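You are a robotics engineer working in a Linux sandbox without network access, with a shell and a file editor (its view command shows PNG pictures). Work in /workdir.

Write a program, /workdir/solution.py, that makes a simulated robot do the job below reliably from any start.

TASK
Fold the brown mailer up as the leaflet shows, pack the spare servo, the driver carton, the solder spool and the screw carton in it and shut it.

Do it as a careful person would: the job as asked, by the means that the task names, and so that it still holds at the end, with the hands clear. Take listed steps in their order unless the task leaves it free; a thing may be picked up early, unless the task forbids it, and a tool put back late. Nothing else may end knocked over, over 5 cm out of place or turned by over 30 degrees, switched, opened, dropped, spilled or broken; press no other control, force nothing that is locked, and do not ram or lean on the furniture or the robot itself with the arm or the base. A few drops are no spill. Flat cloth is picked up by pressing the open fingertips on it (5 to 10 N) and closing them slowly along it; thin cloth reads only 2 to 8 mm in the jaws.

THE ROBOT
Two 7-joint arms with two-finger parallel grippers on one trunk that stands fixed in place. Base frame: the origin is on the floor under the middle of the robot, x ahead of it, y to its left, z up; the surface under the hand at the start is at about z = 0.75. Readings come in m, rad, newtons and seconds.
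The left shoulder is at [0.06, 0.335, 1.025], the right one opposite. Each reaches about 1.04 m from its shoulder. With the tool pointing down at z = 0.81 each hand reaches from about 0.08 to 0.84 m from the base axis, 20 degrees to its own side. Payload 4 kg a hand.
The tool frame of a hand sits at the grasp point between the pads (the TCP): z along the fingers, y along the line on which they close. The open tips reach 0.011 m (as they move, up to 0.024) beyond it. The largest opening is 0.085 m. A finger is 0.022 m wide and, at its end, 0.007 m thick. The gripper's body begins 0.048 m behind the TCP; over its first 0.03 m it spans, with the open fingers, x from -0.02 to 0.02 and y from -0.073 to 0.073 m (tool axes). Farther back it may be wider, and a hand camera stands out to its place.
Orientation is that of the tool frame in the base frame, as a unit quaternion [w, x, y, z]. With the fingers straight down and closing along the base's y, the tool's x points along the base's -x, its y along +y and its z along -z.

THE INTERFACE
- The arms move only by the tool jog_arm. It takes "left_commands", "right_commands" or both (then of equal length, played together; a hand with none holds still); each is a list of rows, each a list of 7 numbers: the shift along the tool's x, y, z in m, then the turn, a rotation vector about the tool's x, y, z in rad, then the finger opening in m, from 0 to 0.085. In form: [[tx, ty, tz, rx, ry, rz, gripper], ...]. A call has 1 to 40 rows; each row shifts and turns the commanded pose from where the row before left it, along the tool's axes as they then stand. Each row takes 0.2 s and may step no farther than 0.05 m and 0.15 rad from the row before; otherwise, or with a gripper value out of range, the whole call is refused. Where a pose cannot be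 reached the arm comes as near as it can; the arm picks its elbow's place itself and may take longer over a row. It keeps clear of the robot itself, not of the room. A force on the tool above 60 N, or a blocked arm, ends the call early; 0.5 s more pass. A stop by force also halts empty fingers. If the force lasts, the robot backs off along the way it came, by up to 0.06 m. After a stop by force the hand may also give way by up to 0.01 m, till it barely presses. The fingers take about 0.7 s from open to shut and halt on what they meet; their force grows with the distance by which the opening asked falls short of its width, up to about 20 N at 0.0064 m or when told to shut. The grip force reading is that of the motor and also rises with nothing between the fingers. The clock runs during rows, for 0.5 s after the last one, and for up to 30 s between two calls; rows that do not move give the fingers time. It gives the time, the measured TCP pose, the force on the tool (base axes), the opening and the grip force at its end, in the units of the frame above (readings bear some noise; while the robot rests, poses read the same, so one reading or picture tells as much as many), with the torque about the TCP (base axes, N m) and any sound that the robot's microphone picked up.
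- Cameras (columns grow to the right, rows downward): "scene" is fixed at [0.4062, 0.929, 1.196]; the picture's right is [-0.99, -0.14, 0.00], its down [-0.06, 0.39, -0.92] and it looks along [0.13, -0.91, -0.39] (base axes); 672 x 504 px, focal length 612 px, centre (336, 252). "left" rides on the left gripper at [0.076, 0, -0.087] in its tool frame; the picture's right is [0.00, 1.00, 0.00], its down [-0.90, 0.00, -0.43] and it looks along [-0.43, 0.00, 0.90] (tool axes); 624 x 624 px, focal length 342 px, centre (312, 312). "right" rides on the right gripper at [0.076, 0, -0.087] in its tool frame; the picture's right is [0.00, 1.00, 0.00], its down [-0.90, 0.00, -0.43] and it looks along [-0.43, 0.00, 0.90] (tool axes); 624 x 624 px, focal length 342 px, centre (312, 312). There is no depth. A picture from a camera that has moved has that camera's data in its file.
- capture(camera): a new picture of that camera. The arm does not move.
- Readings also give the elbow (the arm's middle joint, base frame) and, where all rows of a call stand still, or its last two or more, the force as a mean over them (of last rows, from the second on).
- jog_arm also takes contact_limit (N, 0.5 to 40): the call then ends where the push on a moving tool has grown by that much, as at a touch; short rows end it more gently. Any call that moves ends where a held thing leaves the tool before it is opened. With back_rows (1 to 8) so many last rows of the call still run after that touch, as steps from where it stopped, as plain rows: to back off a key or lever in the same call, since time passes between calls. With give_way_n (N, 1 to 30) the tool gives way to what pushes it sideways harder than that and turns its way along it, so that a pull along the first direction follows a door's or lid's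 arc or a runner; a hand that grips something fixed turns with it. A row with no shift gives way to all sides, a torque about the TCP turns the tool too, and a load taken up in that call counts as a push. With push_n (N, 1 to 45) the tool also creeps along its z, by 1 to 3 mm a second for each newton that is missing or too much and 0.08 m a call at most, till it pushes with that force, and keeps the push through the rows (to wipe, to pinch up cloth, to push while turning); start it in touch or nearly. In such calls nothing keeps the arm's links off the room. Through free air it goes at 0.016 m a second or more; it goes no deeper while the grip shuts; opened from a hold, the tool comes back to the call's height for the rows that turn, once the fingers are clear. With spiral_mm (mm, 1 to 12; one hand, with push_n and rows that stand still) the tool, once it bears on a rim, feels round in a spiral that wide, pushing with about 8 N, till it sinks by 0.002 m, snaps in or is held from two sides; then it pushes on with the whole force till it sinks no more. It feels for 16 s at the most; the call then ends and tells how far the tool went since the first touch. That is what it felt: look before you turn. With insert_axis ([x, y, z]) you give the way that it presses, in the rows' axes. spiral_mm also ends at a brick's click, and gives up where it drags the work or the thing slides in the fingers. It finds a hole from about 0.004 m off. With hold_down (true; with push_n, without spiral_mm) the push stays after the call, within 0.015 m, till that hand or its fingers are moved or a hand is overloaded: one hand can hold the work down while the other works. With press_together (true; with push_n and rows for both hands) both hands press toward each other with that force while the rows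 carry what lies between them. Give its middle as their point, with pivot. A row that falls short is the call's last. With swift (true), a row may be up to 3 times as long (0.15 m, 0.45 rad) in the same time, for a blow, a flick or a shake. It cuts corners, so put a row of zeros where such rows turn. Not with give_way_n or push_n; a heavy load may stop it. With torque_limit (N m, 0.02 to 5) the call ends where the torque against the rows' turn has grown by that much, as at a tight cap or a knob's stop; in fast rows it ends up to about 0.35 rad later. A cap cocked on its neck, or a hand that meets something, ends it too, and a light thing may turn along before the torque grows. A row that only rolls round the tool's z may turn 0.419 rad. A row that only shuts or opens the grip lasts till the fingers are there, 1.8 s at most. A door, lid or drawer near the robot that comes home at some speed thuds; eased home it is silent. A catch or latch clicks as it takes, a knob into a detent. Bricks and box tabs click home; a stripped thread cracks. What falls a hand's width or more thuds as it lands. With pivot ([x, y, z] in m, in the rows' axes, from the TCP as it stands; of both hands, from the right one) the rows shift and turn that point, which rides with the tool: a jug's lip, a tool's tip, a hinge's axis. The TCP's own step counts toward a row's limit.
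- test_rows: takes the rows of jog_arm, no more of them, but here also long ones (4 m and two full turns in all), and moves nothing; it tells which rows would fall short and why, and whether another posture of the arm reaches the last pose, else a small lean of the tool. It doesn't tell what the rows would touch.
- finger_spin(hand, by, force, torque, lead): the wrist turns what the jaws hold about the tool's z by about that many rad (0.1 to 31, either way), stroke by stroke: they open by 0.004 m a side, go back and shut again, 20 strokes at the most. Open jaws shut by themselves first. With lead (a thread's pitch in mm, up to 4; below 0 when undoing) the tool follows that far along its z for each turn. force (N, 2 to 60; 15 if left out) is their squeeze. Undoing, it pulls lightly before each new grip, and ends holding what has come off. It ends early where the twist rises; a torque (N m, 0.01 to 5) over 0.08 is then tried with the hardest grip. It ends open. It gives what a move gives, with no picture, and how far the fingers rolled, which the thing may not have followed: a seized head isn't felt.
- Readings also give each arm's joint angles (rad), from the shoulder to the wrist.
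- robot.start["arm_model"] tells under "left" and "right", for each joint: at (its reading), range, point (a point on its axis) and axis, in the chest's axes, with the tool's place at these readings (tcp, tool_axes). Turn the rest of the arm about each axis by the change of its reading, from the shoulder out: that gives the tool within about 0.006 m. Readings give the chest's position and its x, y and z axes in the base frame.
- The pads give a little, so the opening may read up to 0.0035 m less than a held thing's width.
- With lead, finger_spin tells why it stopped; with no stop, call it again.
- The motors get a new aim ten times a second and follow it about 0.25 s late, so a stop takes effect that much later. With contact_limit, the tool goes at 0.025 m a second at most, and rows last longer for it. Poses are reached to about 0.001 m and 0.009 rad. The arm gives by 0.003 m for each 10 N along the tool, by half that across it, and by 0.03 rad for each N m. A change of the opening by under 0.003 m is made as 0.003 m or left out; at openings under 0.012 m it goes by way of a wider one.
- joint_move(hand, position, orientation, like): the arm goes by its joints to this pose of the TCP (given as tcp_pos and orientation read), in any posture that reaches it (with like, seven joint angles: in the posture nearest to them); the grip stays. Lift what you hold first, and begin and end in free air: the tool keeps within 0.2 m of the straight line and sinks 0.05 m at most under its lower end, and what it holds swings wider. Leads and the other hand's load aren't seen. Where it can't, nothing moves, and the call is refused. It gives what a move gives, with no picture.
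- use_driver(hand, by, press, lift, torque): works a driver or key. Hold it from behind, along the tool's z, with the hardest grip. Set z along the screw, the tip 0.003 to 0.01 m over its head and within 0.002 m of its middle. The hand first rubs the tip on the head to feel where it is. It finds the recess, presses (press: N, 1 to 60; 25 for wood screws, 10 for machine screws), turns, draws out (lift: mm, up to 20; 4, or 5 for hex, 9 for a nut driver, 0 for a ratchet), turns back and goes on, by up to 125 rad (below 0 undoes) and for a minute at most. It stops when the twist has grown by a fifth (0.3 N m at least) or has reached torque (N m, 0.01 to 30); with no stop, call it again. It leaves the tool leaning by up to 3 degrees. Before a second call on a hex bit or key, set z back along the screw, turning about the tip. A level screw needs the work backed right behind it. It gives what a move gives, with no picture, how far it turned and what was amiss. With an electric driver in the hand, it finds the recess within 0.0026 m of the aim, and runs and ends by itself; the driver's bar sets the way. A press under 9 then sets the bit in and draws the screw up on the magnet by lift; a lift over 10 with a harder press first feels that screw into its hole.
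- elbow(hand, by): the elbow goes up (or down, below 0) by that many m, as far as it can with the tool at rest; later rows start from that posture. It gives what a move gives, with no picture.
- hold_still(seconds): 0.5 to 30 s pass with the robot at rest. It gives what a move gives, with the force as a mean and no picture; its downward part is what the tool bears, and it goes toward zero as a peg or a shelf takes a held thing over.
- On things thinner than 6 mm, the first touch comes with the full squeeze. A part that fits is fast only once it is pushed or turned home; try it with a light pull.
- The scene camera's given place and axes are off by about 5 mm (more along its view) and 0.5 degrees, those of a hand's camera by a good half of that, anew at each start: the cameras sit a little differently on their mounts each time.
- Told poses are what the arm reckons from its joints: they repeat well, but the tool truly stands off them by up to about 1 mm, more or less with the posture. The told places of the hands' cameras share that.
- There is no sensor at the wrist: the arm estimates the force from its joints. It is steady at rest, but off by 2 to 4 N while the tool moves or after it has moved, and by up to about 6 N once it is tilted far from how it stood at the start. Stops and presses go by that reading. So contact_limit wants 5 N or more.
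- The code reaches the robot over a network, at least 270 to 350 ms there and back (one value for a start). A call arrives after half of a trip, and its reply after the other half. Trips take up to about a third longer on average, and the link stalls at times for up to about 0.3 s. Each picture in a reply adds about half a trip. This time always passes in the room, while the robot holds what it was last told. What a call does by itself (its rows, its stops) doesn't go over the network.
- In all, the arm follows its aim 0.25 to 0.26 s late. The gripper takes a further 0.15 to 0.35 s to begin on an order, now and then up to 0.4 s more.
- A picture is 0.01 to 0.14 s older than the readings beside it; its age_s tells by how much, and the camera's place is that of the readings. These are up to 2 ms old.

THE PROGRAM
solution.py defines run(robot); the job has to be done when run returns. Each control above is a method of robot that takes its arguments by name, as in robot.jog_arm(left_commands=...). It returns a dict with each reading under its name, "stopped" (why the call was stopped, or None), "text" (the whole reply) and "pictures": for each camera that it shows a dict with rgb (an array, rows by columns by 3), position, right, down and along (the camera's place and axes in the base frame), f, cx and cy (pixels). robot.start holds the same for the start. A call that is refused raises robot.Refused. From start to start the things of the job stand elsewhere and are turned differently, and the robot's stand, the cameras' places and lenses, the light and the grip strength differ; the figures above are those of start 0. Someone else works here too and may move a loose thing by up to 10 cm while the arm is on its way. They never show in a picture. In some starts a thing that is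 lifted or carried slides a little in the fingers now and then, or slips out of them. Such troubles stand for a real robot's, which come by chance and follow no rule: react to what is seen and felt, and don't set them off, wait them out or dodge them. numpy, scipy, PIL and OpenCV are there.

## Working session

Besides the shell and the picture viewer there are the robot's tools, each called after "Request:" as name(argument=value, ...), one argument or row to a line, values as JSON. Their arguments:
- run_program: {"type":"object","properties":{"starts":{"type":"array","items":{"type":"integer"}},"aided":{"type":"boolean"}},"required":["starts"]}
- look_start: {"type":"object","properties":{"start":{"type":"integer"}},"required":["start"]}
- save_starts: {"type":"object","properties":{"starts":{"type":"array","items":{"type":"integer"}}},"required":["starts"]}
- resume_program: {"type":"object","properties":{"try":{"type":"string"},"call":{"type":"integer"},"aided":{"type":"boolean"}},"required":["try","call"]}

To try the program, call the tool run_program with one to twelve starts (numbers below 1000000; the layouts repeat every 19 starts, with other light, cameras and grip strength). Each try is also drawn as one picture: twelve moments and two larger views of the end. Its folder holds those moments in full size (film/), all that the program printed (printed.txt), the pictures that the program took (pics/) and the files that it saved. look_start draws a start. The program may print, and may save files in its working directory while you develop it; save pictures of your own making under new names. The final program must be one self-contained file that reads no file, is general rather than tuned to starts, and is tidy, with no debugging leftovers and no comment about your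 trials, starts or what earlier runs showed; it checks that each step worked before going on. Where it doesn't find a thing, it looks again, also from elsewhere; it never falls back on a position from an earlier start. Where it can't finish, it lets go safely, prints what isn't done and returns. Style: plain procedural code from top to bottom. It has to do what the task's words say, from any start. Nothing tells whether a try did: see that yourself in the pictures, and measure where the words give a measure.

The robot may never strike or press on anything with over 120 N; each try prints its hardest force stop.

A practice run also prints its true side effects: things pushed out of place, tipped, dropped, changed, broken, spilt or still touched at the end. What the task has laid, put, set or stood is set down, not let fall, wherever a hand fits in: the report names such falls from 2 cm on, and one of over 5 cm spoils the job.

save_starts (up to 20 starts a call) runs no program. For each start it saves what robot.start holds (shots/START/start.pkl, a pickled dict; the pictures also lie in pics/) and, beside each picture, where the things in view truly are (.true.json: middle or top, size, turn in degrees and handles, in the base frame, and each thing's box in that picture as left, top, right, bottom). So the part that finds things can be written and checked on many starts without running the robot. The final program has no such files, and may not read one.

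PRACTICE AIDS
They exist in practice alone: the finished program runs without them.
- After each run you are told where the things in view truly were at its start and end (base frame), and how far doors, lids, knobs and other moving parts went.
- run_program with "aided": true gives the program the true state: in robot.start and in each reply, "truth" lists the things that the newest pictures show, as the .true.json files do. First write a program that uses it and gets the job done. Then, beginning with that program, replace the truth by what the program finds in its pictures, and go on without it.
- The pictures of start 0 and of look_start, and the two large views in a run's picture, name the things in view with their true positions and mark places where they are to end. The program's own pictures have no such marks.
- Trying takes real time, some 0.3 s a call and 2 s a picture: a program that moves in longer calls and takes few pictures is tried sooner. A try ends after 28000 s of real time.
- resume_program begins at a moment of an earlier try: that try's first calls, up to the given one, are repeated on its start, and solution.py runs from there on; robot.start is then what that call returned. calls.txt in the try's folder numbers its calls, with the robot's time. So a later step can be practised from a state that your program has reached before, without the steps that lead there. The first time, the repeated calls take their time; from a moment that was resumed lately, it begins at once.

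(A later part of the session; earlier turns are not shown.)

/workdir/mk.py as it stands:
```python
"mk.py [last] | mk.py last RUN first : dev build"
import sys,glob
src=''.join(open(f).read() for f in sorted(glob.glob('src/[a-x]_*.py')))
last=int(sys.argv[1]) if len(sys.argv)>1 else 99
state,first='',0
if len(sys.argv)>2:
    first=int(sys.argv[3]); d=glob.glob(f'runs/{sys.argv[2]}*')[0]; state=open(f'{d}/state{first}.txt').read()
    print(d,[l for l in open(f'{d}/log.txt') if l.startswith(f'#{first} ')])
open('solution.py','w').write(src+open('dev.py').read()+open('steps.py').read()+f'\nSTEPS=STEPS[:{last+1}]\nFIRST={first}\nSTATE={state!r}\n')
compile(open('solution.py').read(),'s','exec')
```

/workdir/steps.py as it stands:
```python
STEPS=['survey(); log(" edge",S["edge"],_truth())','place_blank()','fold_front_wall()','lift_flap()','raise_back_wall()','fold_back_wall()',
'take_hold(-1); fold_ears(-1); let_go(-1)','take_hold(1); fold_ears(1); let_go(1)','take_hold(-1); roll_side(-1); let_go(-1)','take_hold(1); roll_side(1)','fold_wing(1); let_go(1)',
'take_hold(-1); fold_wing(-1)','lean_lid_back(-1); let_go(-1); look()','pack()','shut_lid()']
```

```bash
cd /workdir && ls && wc -l src/*.py dev.py steps.py mk.py && cat src/a_head.py src/b_vis.py
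```

```text
dev.py
e.py
ed.py
kin.py
lg.py
lib0.py
lib1.py
mk.py
model.py
ops.py
ops2.py
pics
pr.sh
runs
sheet.py
shots
solution.py
src
start0
steps.py
steps0.py
tools.py
v
  121 src/a_head.py
  155 src/b_vis.py
  148 src/c_move.py
  150 src/d_survey.py
  117 src/e_place.py
  324 src/f_fold.py
  142 src/g_pack.py
   60 src/h_shut.py
    4 src/y_run.py
  103 dev.py
    3 steps.py
   10 mk.py
 1337 total
"""Fold the brown mailer, pack four spares in it and shut it.

Lengths are in mm and angles in degrees. The mailer's own frame has u along its
long side, v toward the lid and z up; it is worked on with the lid away from the robot.
"""
import re

import cv2
import numpy as np
from scipy.optimize import least_squares
from scipy.sparse import csr_matrix
from scipy.sparse.csgraph import dijkstra
from scipy.spatial.transform import Rotation

TABLE = 750.0
UP = np.array([0.0, 0.0, 1.0])
HANDS = ('left', 'right')

S = {}          # robot, newest reply, commanded poses, camera corrections, table map
BOX = {}        # the mailer: x, y, yaw and the angle of each crease
LOOSE = {}      # creases that stand free, each with its least and greatest likely angle


# ---------------------------------------------------------------- geometry

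def sincos(deg):
    return np.sin(np.radians(deg)), np.cos(np.radians(deg))


def rot(axis, deg):
    x, y, z = np.asarray(axis, float) / np.linalg.norm(axis)
    k = np.array([[0, -z, y], [z, 0, -x], [-y, x, 0]])
    s, c = sincos(deg)
    return np.eye(3) + s * k + (1 - c) * k @ k


def frame(z, x):
    z = np.asarray(z, float) / np.linalg.norm(z)
    x = np.asarray(x, float) - z * (z @ x)
    x /= np.linalg.norm(x)
    return np.column_stack([x, np.cross(z, x), z])


def wrap(deg):
    return (deg + 180) % 360 - 180


def box_frame(box=BOX):
    return np.array([box['x'], box['y'], TABLE]), rot(UP, box['yaw'])


# ---------------------------------------------------------------- the blank

def mirrored(points, su, sv=1):
    return np.array(points, float) * (su, sv)


def both_halves(points):
    return np.vstack([mirrored(points, 1), mirrored(points, -1)[::-1]])


def blank_panels():
    """Each panel's parent, a point on its crease, the crease's axis and the flat outline."""
    ear = [(80, 57.5), (126.5, 57.5), (130.3, 60), (130.3, 94.5), (104.5, 108.5), (80, 109.5)]
    wing = [(72, 115), (85, 119), (97, 127), (107, 137), (116, 151), (121, 165.5), (121, 193), (72, 211)]
    inner = [(148, 52), (204.8, 49), (204.8, 37), (208, 37), (208, 20), (204.8, 20)]
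    panels = {
        'base': (None, None, None, both_halves([(83, -54), (83, 54)])),
        'front': ('base', (0, -54), (-1, 0),
                  both_halves([(4, -102), (10, -107), (11, -112), (81.5, -112), (81.5, -54)])),
        'back': ('base', (0, 54), (1, 0), both_halves([(81.5, 54), (81.5, 112)])),
        'lid': ('back', (0, 112), (1, 0), both_halves([(73.5, 112), (73.5, 216.5)])),
        'flap': ('lid', (0, 216.5), (1, 0),
                 both_halves([(68, 216.5), (68, 248), (65.3, 258), (58, 265.3), (48, 268.2)])),
    }
    for side in (-1, 1):
        axis = (0, -side)
        panels['front ear', side] = ('front', (side * 80, 0), axis, mirrored(ear, side, -1))
        panels['back ear', side] = ('back', (side * 80, 0), axis, mirrored(ear, side))
        panels['outer', side] = ('base', (side * 83, 0), axis,
                                 mirrored([(83, -55.5), (141, -55.5), (141, 55.5), (83, 55.5)], side))
        panels['top', side] = (('outer', side), (side * 141, 0), axis,
                               mirrored([(141, -53), (148, -53), (148, 53), (141, 53)], side))
        panels['inner', side] = (('top', side), (side * 148, 0), axis,
                                 np.vstack([mirrored(inner, side), mirrored(inner, side, -1)[::-1]]))
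        panels['wing', side] = ('lid', (side * 72, 0), axis, mirrored(wing, side))
    return panels


def along_outline(outline, pitch):
    """Points along a closed outline, and the outline's direction at each."""
    points, ways = [], []
    for a, b in zip(outline, np.roll(outline, -1, 0)):
        length = np.linalg.norm(b - a)
        n = int(round(length / pitch))
        points += [a + (b - a) * (k + 0.5) / n for k in range(n)]
        ways += [(b - a) / length] * n
    return np.array(points), np.array(ways)


def slab(outline, z0, z1):
    """Corners, rim points and points a little farther along the rim of an upright prism."""
    points, ways = along_outline(outline, 6)
    return [np.vstack([np.c_[p, np.full(len(p), z)] for z in (z0, z1)])
            for p in (np.asarray(outline, float), points, points + ways)]


PANELS = blank_panels()
SLABS = {name: slab(panel[3], 0, 3) for name, panel in PANELS.items()}


def mailer_shape(box):
    """The slabs of all panels in the base frame."""
    origin, axes = box_frame(box)
    placed = {'base': (axes, origin)}
    for name, (parent, point, axis, _) in list(PANELS.items())[1:]:
        R, t = placed[parent]
        p, turn = np.array([*point, 1.5]), rot((*axis, 0), box.get(name, 0))
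        placed[name] = (R @ turn, t + R @ (p - turn @ p))
    return [[part @ R.T + t for part in SLABS[name]] for name, (R, t) in placed.items()]


# ---------------------------------------------------------------- seeing

def make_view(hand, picture):
    """A hand camera's picture with its pose; 'warmth' is high on card and low on the table."""
    rgb = cv2.GaussianBlur(picture['rgb'].astype(np.float32), (0, 0), 0.7)
    return {'hand': hand, 'rgb': rgb, 'warmth': np.log(rgb[..., 0] + 4) - np.log(rgb[..., 2] + 4),
            'place': 1000 * np.array(picture['position']),
            'axes': np.column_stack([picture['right'], picture['down'], picture['along']]),
            'zoom': max(1, 330 / (1000 * picture['position'][2] - TABLE)),
            'f': picture['f'], 'centre': np.array([picture['cx'], picture['cy']]) - 0.5}


def mark_card(view):
    """Adds how much each pixel looks like card, and where a black gripper hides the scene."""
    view['card'] = np.float32(np.clip((view['warmth'] - S['table warmth'][view['hand']] - 0.03) / 0.24, 0, 1))
    view['hidden'] = ((view['rgb'].max(2) < 62) & (view['card'] < 0.9)).astype(np.float32)
    view['gain'] = (view['card'] - 0.5) * (1 - view['hidden'])
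    return view


def camera_pose(view, mounts=None):
    mount = (mounts or S['mounts'])[view['hand']]
    return (view['place'] + view['axes'] @ mount[:3],
            view['axes'] @ Rotation.from_rotvec(mount[3:], degrees=True).as_matrix())


def project(view, points, mounts=None):
    place, axes = camera_pose(view, mounts)
    local = (points - place) @ axes
    return view['centre'] + view['f'] * local[..., :2] / np.maximum(local[..., 2:], 20)


def sample(image, pixels, outside=0):
    flat = pixels.reshape(-1, pixels.shape[-2], 2).astype(np.float32)
    values = cv2.remap(image, flat, None, cv2.INTER_LINEAR, borderValue=(outside,) * 3)
    return values.reshape(pixels.shape[:-1] + image.shape[2:])


def silhouette(view, shape, scale=1):
    mask = np.zeros([scale * n for n in view['warmth'].shape], np.uint8)
    for corners, _, _ in shape:
        pixels = np.int32(np.round(((project(view, corners) + 0.5) * scale - 0.5) * 8))
        low, high = np.split(pixels, 2)
        sides = np.stack([low, np.roll(low, 1, 0), np.roll(high, 1, 0), high], 1)
        for face in (low, high, *sides):
            cv2.fillPoly(mask, [face], 1, shift=3)
    return mask


def agreement(views, box):
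    """The card-coloured pixels in the mailer's silhouette, less the others."""
    shape = mailer_shape(box)
    return sum(view['gain'][silhouette(view, shape) > 0].sum() for view in views)


def rim_points(shape):
    return np.vstack([part[1] for part in shape])


def contour(view, shape):
    """The rim points that lie on the silhouette: their indices, pixels and outward normals."""
    pixels = project(view, rim_points(shape))
    way = project(view, np.vstack([part[2] for part in shape])) - pixels
    normal = way[:, ::-1] * (1, -1) / (np.linalg.norm(way, axis=1, keepdims=True) + 1e-9)
    mask = silhouette(view, shape, 2)

    def clear(sign):
        probe = pixels[:, None] + sign * normal[:, None] * np.array([0.9, 2.5, 5])[:, None]
        return sample(mask, 2 * probe + 0.5, outside=1).max(1) == 0

    ahead, behind = clear(1), clear(-1)
    index = np.flatnonzero(ahead != behind)
    return index, pixels[index], normal[index] * np.where(ahead[index], 1, -1)[:, None]


def edge_matches(view, shape, reach, image):
    """Where the picture's edges cross the contour's normals, and which contour points are in sight."""
    index, pixels, normal = contour(view, shape)
    if len(index) == 0:
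        return index, pixels, normal, index
    normal = normal * view['zoom']
    steps = np.arange(-reach - 2.5, reach + 2.6, 0.5)
    probe = pixels[:, None] + normal[:, None] * steps[:, None]
    across = normal[:, None, ::-1] * (1.2, -1.2)
    profile = sum(sample(view[image], probe + k * across) for k in (-1, 0, 1)) / 3
    kernel = np.array([1, 1, 1, 1, 1, 0, -1, -1, -1, -1, -1]) / 5
    fall = np.lib.stride_tricks.sliding_window_view(profile, 11, 1) @ kernel
    best = np.clip(fall.argmax(1), 1, fall.shape[1] - 2)
    a, b, c = (fall[np.arange(len(best)), best + k] for k in (-1, 0, 1))
    offset = steps[best + 5] + 0.25 * np.clip((a - c) / np.minimum(a - 2 * b + c, -1e-6), -2, 2)
    target = pixels + normal * offset[:, None]
    beside = target[:, None] + normal[:, None] * np.array([-3, 3])[:, None]
    in_sight = sample(view['hidden'], beside, outside=1).max(1) < 0.5
    found = in_sight & (b > 0.4) & (b >= np.maximum(a, c))
    return index[found], target[found], normal[found] / view['zoom'] ** 2, index[in_sight]


def refine(views, state, free, shape_of=mailer_shape, image='card', reaches=(9, 4, 2.5), calibrate=False):
    """Fits the free entries of a state (name: expected spread) to the edges in the views.

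    With calibrate, the cameras' mounts are fitted too. Returns the share of the contour that fits.
    """
    names = list(free)
    prior = np.r_[[state[n] for n in names], np.zeros(12 * calibrate)]
    spread = np.r_[[free[n] for n in names], [3, 3, 3, 0.4, 0.4, 0.4] * 2 * calibrate]
    x = np.r_[prior[:len(names)], *[S['mounts'][h] for h in HANDS if calibrate]]

    def unpack(x):
        mounts = dict(zip(HANDS, x[-12:].reshape(2, 6))) if calibrate else S['mounts']
        return {**state, **dict(zip(names, x))}, mounts

    def misfit(x):
        trial, mounts = unpack(x)
        points = rim_points(shape_of(trial))
        return np.concatenate([((project(view, points[i], mounts) - target) * normal).sum(1)
                               for view, (i, target, normal, _) in zip(views, matches)]
                              + [2 * (x - prior) / spread])

    for reach in reaches:
        shape = shape_of(state)
        matches = [edge_matches(view, shape, reach, image) for view in views]
        x = least_squares(misfit, x, loss='cauchy', f_scale=reach / 3, x_scale=spread, max_nfev=12).x
        fitted, S['mounts'] = unpack(x)
        state.update(fitted)
    return (np.abs(misfit(x)[:-len(x)]) < 1.5).sum() / max(30, sum(len(m[3]) for m in matches))


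def search(views, box, span, turn, pitch=6):
    """Moves the mailer to where, within a span and a turn, its contour parts card from table best."""
    shape = mailer_shape(box)
    origin = box_frame(box)[0]
    steps = np.arange(-span, span + 1, pitch)
    shifts = np.stack(np.meshgrid(steps, steps, [0]), -1).reshape(-1, 1, 3)
    turns = np.arange(-turn, turn + 1, 3)
    score = np.zeros((len(turns), len(shifts)))
    for view in views:
        index, _, normal = contour(view, shape)
        every = max(1, len(index) // 80)
        points, normal = rim_points(shape)[index[::every]], normal[::every]
        place, axes = camera_pose(view)
        outward = 7 * normal @ axes[:, :2].T
        for k, angle in enumerate(turns if len(index) else ()):
            for sign in (-1, 1):
                moved = (points + sign * outward - origin) @ rot(UP, angle).T + origin + shifts
                score[k] -= sign * sample(view['gain'], project(view, moved)).sum(1)
    k, n = np.unravel_index(score.argmax(), score.shape)
    box.update(x=box['x'] + shifts[n, 0, 0], y=box['y'] + shifts[n, 0, 1], yaw=wrap(box['yaw'] + turns[k]))


def top_view(view, image, xs, ys, z=TABLE):
    """An image laid flat on the table: rows follow xs, columns ys."""
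    grid = np.stack(np.meshgrid(xs, ys, [z], indexing='ij'), -1)[:, :, 0]
    return sample(image, project(view, grid))
```

```bash
cd /workdir && cat src/c_move.py src/d_survey.py
```

```text
# ---------------------------------------------------------------- moving
# A pose is (TCP position, tool axes, finger opening) in the base frame.

DOWN = frame((0, 0, -1), (-1, 0, 0))
FIRST_AZIMUTH = {'left': 150, 'right': -140}    # each wrist turns its camera one full turn on from here
SHOULDERS = {'left': np.array([60, 335]), 'right': np.array([60, -335])}
TO_FRONT, TO_BACK = (0, -1, 0), (0, 1, 0)


class Trouble(Exception):
    """Something that keeps the job from going on."""


def tip_reach(opening):
    return np.sqrt(57.5 ** 2 - (opening / 2 - 5.5) ** 2) - 33.4


def table_pose(x, y, height, opening=0, azimuth=180):
    """Fingers straight down, their tips at a height over the table."""
    return np.array([x, y, TABLE + height + tip_reach(opening)]), rot(UP, azimuth - 180) @ DOWN, opening


def pose(tip, camera, fingers=(0, 0, -1), opening=0):
    """From the point between the fingertips, the camera's side and the fingers' way, in the mailer's frame."""
    origin, axes = box_frame()
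    tool = axes @ frame(fingers, camera)
    return origin + axes @ tip - tool[:, 2] * tip_reach(opening), tool, opening


def leaning(du, dv, deg):
    """The fingers' way when the hand leans toward (du, dv)."""
    s, c = sincos(deg)
    return -du * s, -dv * s, -c


def shifted(start, by=(0, 0, 0), opening=None):
    return start[0] + box_frame()[1] @ by, start[1], start[2] if opening is None else opening


def grip_width(hand):
    return 1000 * S['reply'][hand + '_grip_width']


def measured(hand):
    w, x, y, z = S['reply'][hand + '_orientation']
    return 1000 * np.array(S['reply'][hand + '_tcp_pos']), Rotation.from_quat([x, y, z, w]).as_matrix()


def fingertips(hand):
    """Where the point between the fingertips truly is, in the mailer's frame."""
    origin, axes = box_frame()
    place, tool = measured(hand)
    return (place + tool[:, 2] * tip_reach(grip_width(hand)) - origin) @ axes


def lean_and_azimuth(hand, tool):
    axis = np.cross(-UP, tool[:, 2])
    lean = axis / max(np.linalg.norm(axis), 1e-12) * np.arctan2(np.linalg.norm(axis), -tool[2, 2])
    x, y, _ = Rotation.from_rotvec(-lean).apply(tool[:, 0])
    return lean, (np.degrees(np.arctan2(y, x)) - FIRST_AZIMUTH[hand]) % 360 + FIRST_AZIMUTH[hand]


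def rows_needed(hand, a, b, step, turn):
    (lean_a, azimuth_a), (lean_b, azimuth_b) = (lean_and_azimuth(hand, p[1]) for p in (a, b))
    if abs(azimuth_b - azimuth_a) < 30:
        angle = 1.05 * np.degrees(Rotation.from_matrix(a[1].T @ b[1]).magnitude())
    else:
        angle = np.degrees(np.linalg.norm(lean_b - lean_a)) + abs(azimuth_b - azimuth_a)
    return int(np.ceil(max(1, np.linalg.norm(b[0] - a[0]) / step, angle / turn) - 1e-6))


def between(hand, a, b, t):
    (lean_a, azimuth_a), (lean_b, azimuth_b) = (lean_and_azimuth(hand, p[1]) for p in (a, b))
    tool = (Rotation.from_rotvec(lean_a + (lean_b - lean_a) * t).as_matrix()
            @ rot(UP, azimuth_a + (azimuth_b - azimuth_a) * t - 180) @ DOWN)
    return a[0] + (b[0] - a[0]) * t, tool, a[2] + (b[2] - a[2]) * t


def row_between(a, b):
    return [*map(float, (b[0] - a[0]) @ a[1] / 1000), *map(float, Rotation.from_matrix(a[1].T @ b[1]).as_rotvec()),
            float(np.clip(b[2] / 1000, 0, 0.085))]


def take_reply(reply):
    S['reply'] = reply


def keep_elbow_in():
    """A wall stands close on the right, so the right elbow is lifted back where it has swung outward."""
    place, tool = measured('right')
    wrist = (place - 334 * tool[:, 2])[:2] - SHOULDERS['right']
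    elbow = 1000 * np.array(S['reply']['right_elbow'][:2]) - SHOULDERS['right']
    swung = np.linalg.det([elbow, wrist]) / np.linalg.norm(wrist)
    if swung > 25 and elbow[1] < 65 and np.linalg.norm(S['reply']['right_ft_force']) < 7:
        take_reply(S['robot'].elbow(hand='right', by=0.2))


def rows_per_call(right_track):
    """So few that the right elbow cannot swing past its shoulder unnoticed."""
    track = [S['aim']['right']] + right_track
    swing = np.cumsum([rows_needed('right', a, b, 5, 1) for a, b in zip(track, track[1:])])
    return min([40, *np.flatnonzero(swing > max(25, (1000 * S['reply']['right_elbow'][1] + 350) / 3))])


def move(paths, step=35, turn=7.4, settle=0, patience=8):
    """Takes each hand through its list of poses, the hands keeping time with each other."""
    tracks = {hand: [S['aim'][hand]] for hand in paths}
    for k in range(max(map(len, paths.values()))):
        legs = {hand: (tracks[hand][-1], path[min(k, len(path) - 1)]) for hand, path in paths.items()}
        n = max(rows_needed(hand, *leg, step, turn) for hand, leg in legs.items())
        for hand, leg in legs.items():
            tracks[hand] += [between(hand, *leg, (i + 1) / n) for i in range(n)]
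    tracks = {hand: track[1:] + track[-1:] * settle for hand, track in tracks.items()}
    while any(tracks.values()):
        count = rows_per_call(tracks.get('right', []))
        batch = {hand: [S['aim'][hand]] + track[:count] for hand, track in tracks.items()}
        take_reply(S['robot'].jog_arm(**{hand + '_commands': list(map(row_between, part, part[1:]))
                                         for hand, part in batch.items()}))
        text, stopped = S['reply']['text'], S['reply']['stopped']
        short = re.findall(r'(left|right) hand out of reach.*?short by ([\d.]+) m', text)
        row = re.search(r'row (\d+)', text) if stopped or short else None
        done = min(int(row.group(1)) if row else count, max(map(len, tracks.values())))
        S['aim'].update({hand: track[done - 1] for hand, track in tracks.items()})
        rest = {hand: [S['aim'][hand]] + tracks.get(hand, [])[done:] for hand in HANDS}
        for hand in HANDS if stopped else dict(short):
            S['aim'][hand] = (*measured(hand), S['aim'][hand][2])
        if stopped and 'left the tool' not in stopped:
            raise Trouble('a move was stopped: ' + stopped)
        if any(float(metres) > 0.02 or patience == 0 for _, metres in short):
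            raise Trouble('a pose is out of reach')
        keep_elbow_in()
        if short and not stopped:
            rest = {hand: path[1:] for hand, path in rest.items() if path[1:]}
        if (stopped or short) and rest:
            return move(rest, step, min(1.1 * turn, 8.4), patience=patience - 1)
        tracks = {hand: track[done:] for hand, track in tracks.items()}


def wait(seconds):
    take_reply(S['robot'].hold_still(seconds=seconds))


def raised(hand, height, opening=None):
    """The hand's aim, lifted straight up till the fingertips are at least that high over the table."""
    place, tool, width = S['aim'][hand]
    return shifted(S['aim'][hand], UP * max(0, TABLE + height - place[2] - tool[2, 2] * tip_reach(width)), opening)


# ---------------------------------------------------------------- finding the mailer and the free room

LOOKOUTS = {'left': (380, 250, 1200), 'right': (380, -130, 1200)}
POSTURES = {'left': [-0.66, 0.26, -1.22, 1.23, 0.25, 1.81, 2.65], 'right': [0.98, 0.17, 0.55, 1.19, -0.09, 1.8, 2.69]}
MAP_X, MAP_Y = np.arange(0, 900, 3.0), np.arange(-480, 720, 3.0)
PLACE_SPREAD = {'x': 20, 'y': 20, 'yaw': 10}


def take_view(hand):
    return make_view(hand, S['robot'].capture(camera=hand)['pictures'][hand])


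def middle_of_blank():
    origin, axes = box_frame()
    return origin + axes @ (0, 45, 0)


def overhead():
    """Poses from which both cameras see all of the mailer."""
    x, y, _ = middle_of_blank()
    x, y = np.clip(x, 340, 470), np.clip(y, 60, 220)
    return {'left': [table_pose(x, y + 160, 240, 85)], 'right': [table_pose(x, y - 140, 240, 85)]}


def fit_mailer(views, creases):
    """Fits the mailer's place and the given creases (name: least and greatest angle) to the views."""
    for name, (low, high) in creases.items():
        now = np.clip(BOX.get(name, 0), low, high)
        angles = np.r_[np.arange(now, low - 1, -4), np.arange(now + 4, high + 1, 4)]
        score = np.array([agreement(views, {**BOX, name: angle}) for angle in angles])
        BOX[name] = angles[np.argmax(score - 2 * np.abs(angles - now))]
    return refine(views, BOX, {**PLACE_SPREAD, **dict.fromkeys(creases, 10)})


def look(creases=None, hands=HANDS):
    """Finds the mailer anew from where the hands are. Tells whether it lay where it was thought to."""
    before = dict(BOX)
    for attempt in range(3):
        views = [mark_card(take_view(hand)) for hand in hands]
        fits = []
        for span, turn in ((0, 0), (36, 15), (132, 60 * (attempt + 1))):
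            BOX.update(before)
            if span:
                search(views, BOX, span, turn)
            fits.append((fit_mailer(views, {**LOOSE, **(creases or {})}), dict(BOX)))
            if fits[-1][0] > 0.75:
                break
        quality, best = max(fits, key=lambda fit: fit[0])
        if quality > 0.5:
            BOX.update(best)
            return np.hypot(BOX['x'] - before['x'], BOX['y'] - before['y']) + abs(wrap(BOX['yaw'] - before['yaw'])) < 8
        BOX.update(before)
        move({hand: [raised(hand, 200 + 40 * attempt)] for hand in hands}, settle=1)
    raise Trouble('the mailer cannot be made out')


def find_blank(views):
    """The flat blank is the largest patch of card colour."""
    card = sum(top_view(view, view['card'], MAP_X, MAP_Y) for view in views) > 0.6
    card = cv2.morphologyEx(np.uint8(card), cv2.MORPH_OPEN, np.ones((7, 7)))
    count, _, stats, centres = cv2.connectedComponentsWithStats(card)
    if count < 2:
        return False
    column, row = centres[1 + stats[1:, cv2.CC_STAT_AREA].argmax()].astype(int)
    BOX.update(x=MAP_X[row], y=MAP_Y[column], yaw=0)
    search(views, BOX, 84, 180)
    return refine(views, BOX, PLACE_SPREAD, reaches=(12, 6, 4)) > 0.25


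def views_all_round():
    """Pictures of the blank with each wrist turned three ways; they tell how the cameras sit."""
    x, y, _ = middle_of_blank()
    x, views = np.clip(x, 380, 460), []
    for hand, other, side, y in (('left', 'right', 1, np.clip(y, 120, 300)), ('right', 'left', -1, np.clip(y, 0, 110))):
        move({other: [table_pose(380, y - side * 320, 380, 85)]})
        for turn, height in ((0, 235), (90, 270), (180, 235)):
            move({hand: [table_pose(x, y, height, 85, 180 + side * turn)]}, settle=1)
            views.append(mark_card(take_view(hand)))
        move({hand: [table_pose(380, y + side * 260, 380, 85)]})
    return views


def steepness(view):
    light = cv2.GaussianBlur(np.log(view['rgb'] + 8), (0, 0), 1)
    return np.hypot(cv2.Sobel(light, -1, 1, 0), cv2.Sobel(light, -1, 0, 1)).max(2) / 8


def near_edge(views, blank):
    """The table's near edge is the last long line across the map before the blank's middle."""
    line, seen = 0, 0
    for view in views:
        counts = ~blank & (np.abs(MAP_Y - 60) < 420) & (top_view(view, view['rgb'], MAP_X, MAP_Y).max(2) > 0)
        line += np.where(counts, np.minimum(top_view(view, steepness(view), MAP_X, MAP_Y), 0.025), 0).sum(1)
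        seen += counts.sum(1)
    rows = np.flatnonzero((line > 0.018 * seen) & (seen > 40) & (MAP_X < BOX['x']))
    if len(rows) == 0:
        raise Trouble('the edge of the table was not found')
    return MAP_X[rows[-1]] - 6


def map_table(views):
    """Notes the table's near edge and how far each spot is from anything that stands on the table."""
    blank = np.zeros((len(MAP_X), len(MAP_Y)), np.uint8)
    for corners, _, _ in mailer_shape(BOX):
        cv2.fillPoly(blank, [np.int32(np.round((corners[:len(corners) // 2, 1::-1] - (MAP_Y[0], MAP_X[0])) / 3))], 1)
    blank = cv2.dilate(blank, cv2.getStructuringElement(cv2.MORPH_ELLIPSE, (9, 9))) > 0
    S['edge'] = near_edge(views[:2], blank)
    on_table = (MAP_X > S['edge'] + 12)[:, None]
    free, teal = blank | ~on_table, np.zeros_like(blank)
    for view in views:
        tint = view['warmth'] - S['table warmth'][view['hand']]
        plain = (steepness(view) < 0.02) & (tint > -0.08) & (tint < 0.12) & (view['hidden'] == 0)
        bare = np.uint8((top_view(view, np.float32(plain), MAP_X, MAP_Y) > 0.9) & on_table)
        _, parts = cv2.connectedComponents(cv2.morphologyEx(bare, cv2.MORPH_OPEN, np.ones((3, 3))), connectivity=4)
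        free |= np.isin(parts, parts[blank & (parts > 0)])
        teal |= (top_view(view, np.float32((tint < -0.4) & (view['hidden'] == 0)), MAP_X, MAP_Y) > 0.9) & on_table
    _, things, stats, _ = cv2.connectedComponentsWithStats(np.uint8(~free | (teal & blank)))
    taken = (things > 0) & (stats[things, cv2.CC_STAT_AREA] > 60)
    for shoulder in SHOULDERS.values():
        taken |= np.hypot(MAP_X[:, None] - shoulder[0], MAP_Y - shoulder[1]) < 70
    inside, outside = (cv2.distanceTransform(np.uint8(m), cv2.DIST_L2, 5) for m in (taken, ~taken))
    S['room'] = 3 * (outside - inside)


def room(points):
    """The distance from table points to the nearest thing that is in the way."""
    rows = np.clip(((points[..., 0] - MAP_X[0]) / 3 + 0.5).astype(int), 0, len(MAP_X) - 1)
    columns = np.clip(((points[..., 1] - MAP_Y[0]) / 3 + 0.5).astype(int), 0, len(MAP_Y) - 1)
    return S['room'][rows, columns]


def survey():
    for hand in HANDS:
        take_reply(S['robot'].joint_move(hand=hand, position=[c / 1000 for c in LOOKOUTS[hand]],
                                         orientation=[0, 0, 1, 0], like=POSTURES[hand]))
    S['aim'] = {hand: (*measured(hand), 85) for hand in HANDS}
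    for ahead in (0, 50, -40):
        move({hand: [(np.add(LOOKOUTS[hand], (ahead, 0, 0)), DOWN, 85)] for hand in HANDS}, settle=1)
        S['mounts'] = {hand: np.zeros(6) for hand in HANDS}
        views = [take_view(hand) for hand in HANDS]
        S['table warmth'] = {view['hand']: np.percentile(top_view(view, view['warmth'], MAP_X[100:205], MAP_Y[110:290]), 35)
                             for view in views}
        if not find_blank([mark_card(view) for view in views]):
            continue
        views += views_all_round()
        if refine(views, BOX, PLACE_SPREAD, reaches=(12, 5, 2.5, 2.5), calibrate=True) > 0.8:
            return map_table(views)
    raise Trouble('the flat mailer was not found')
```

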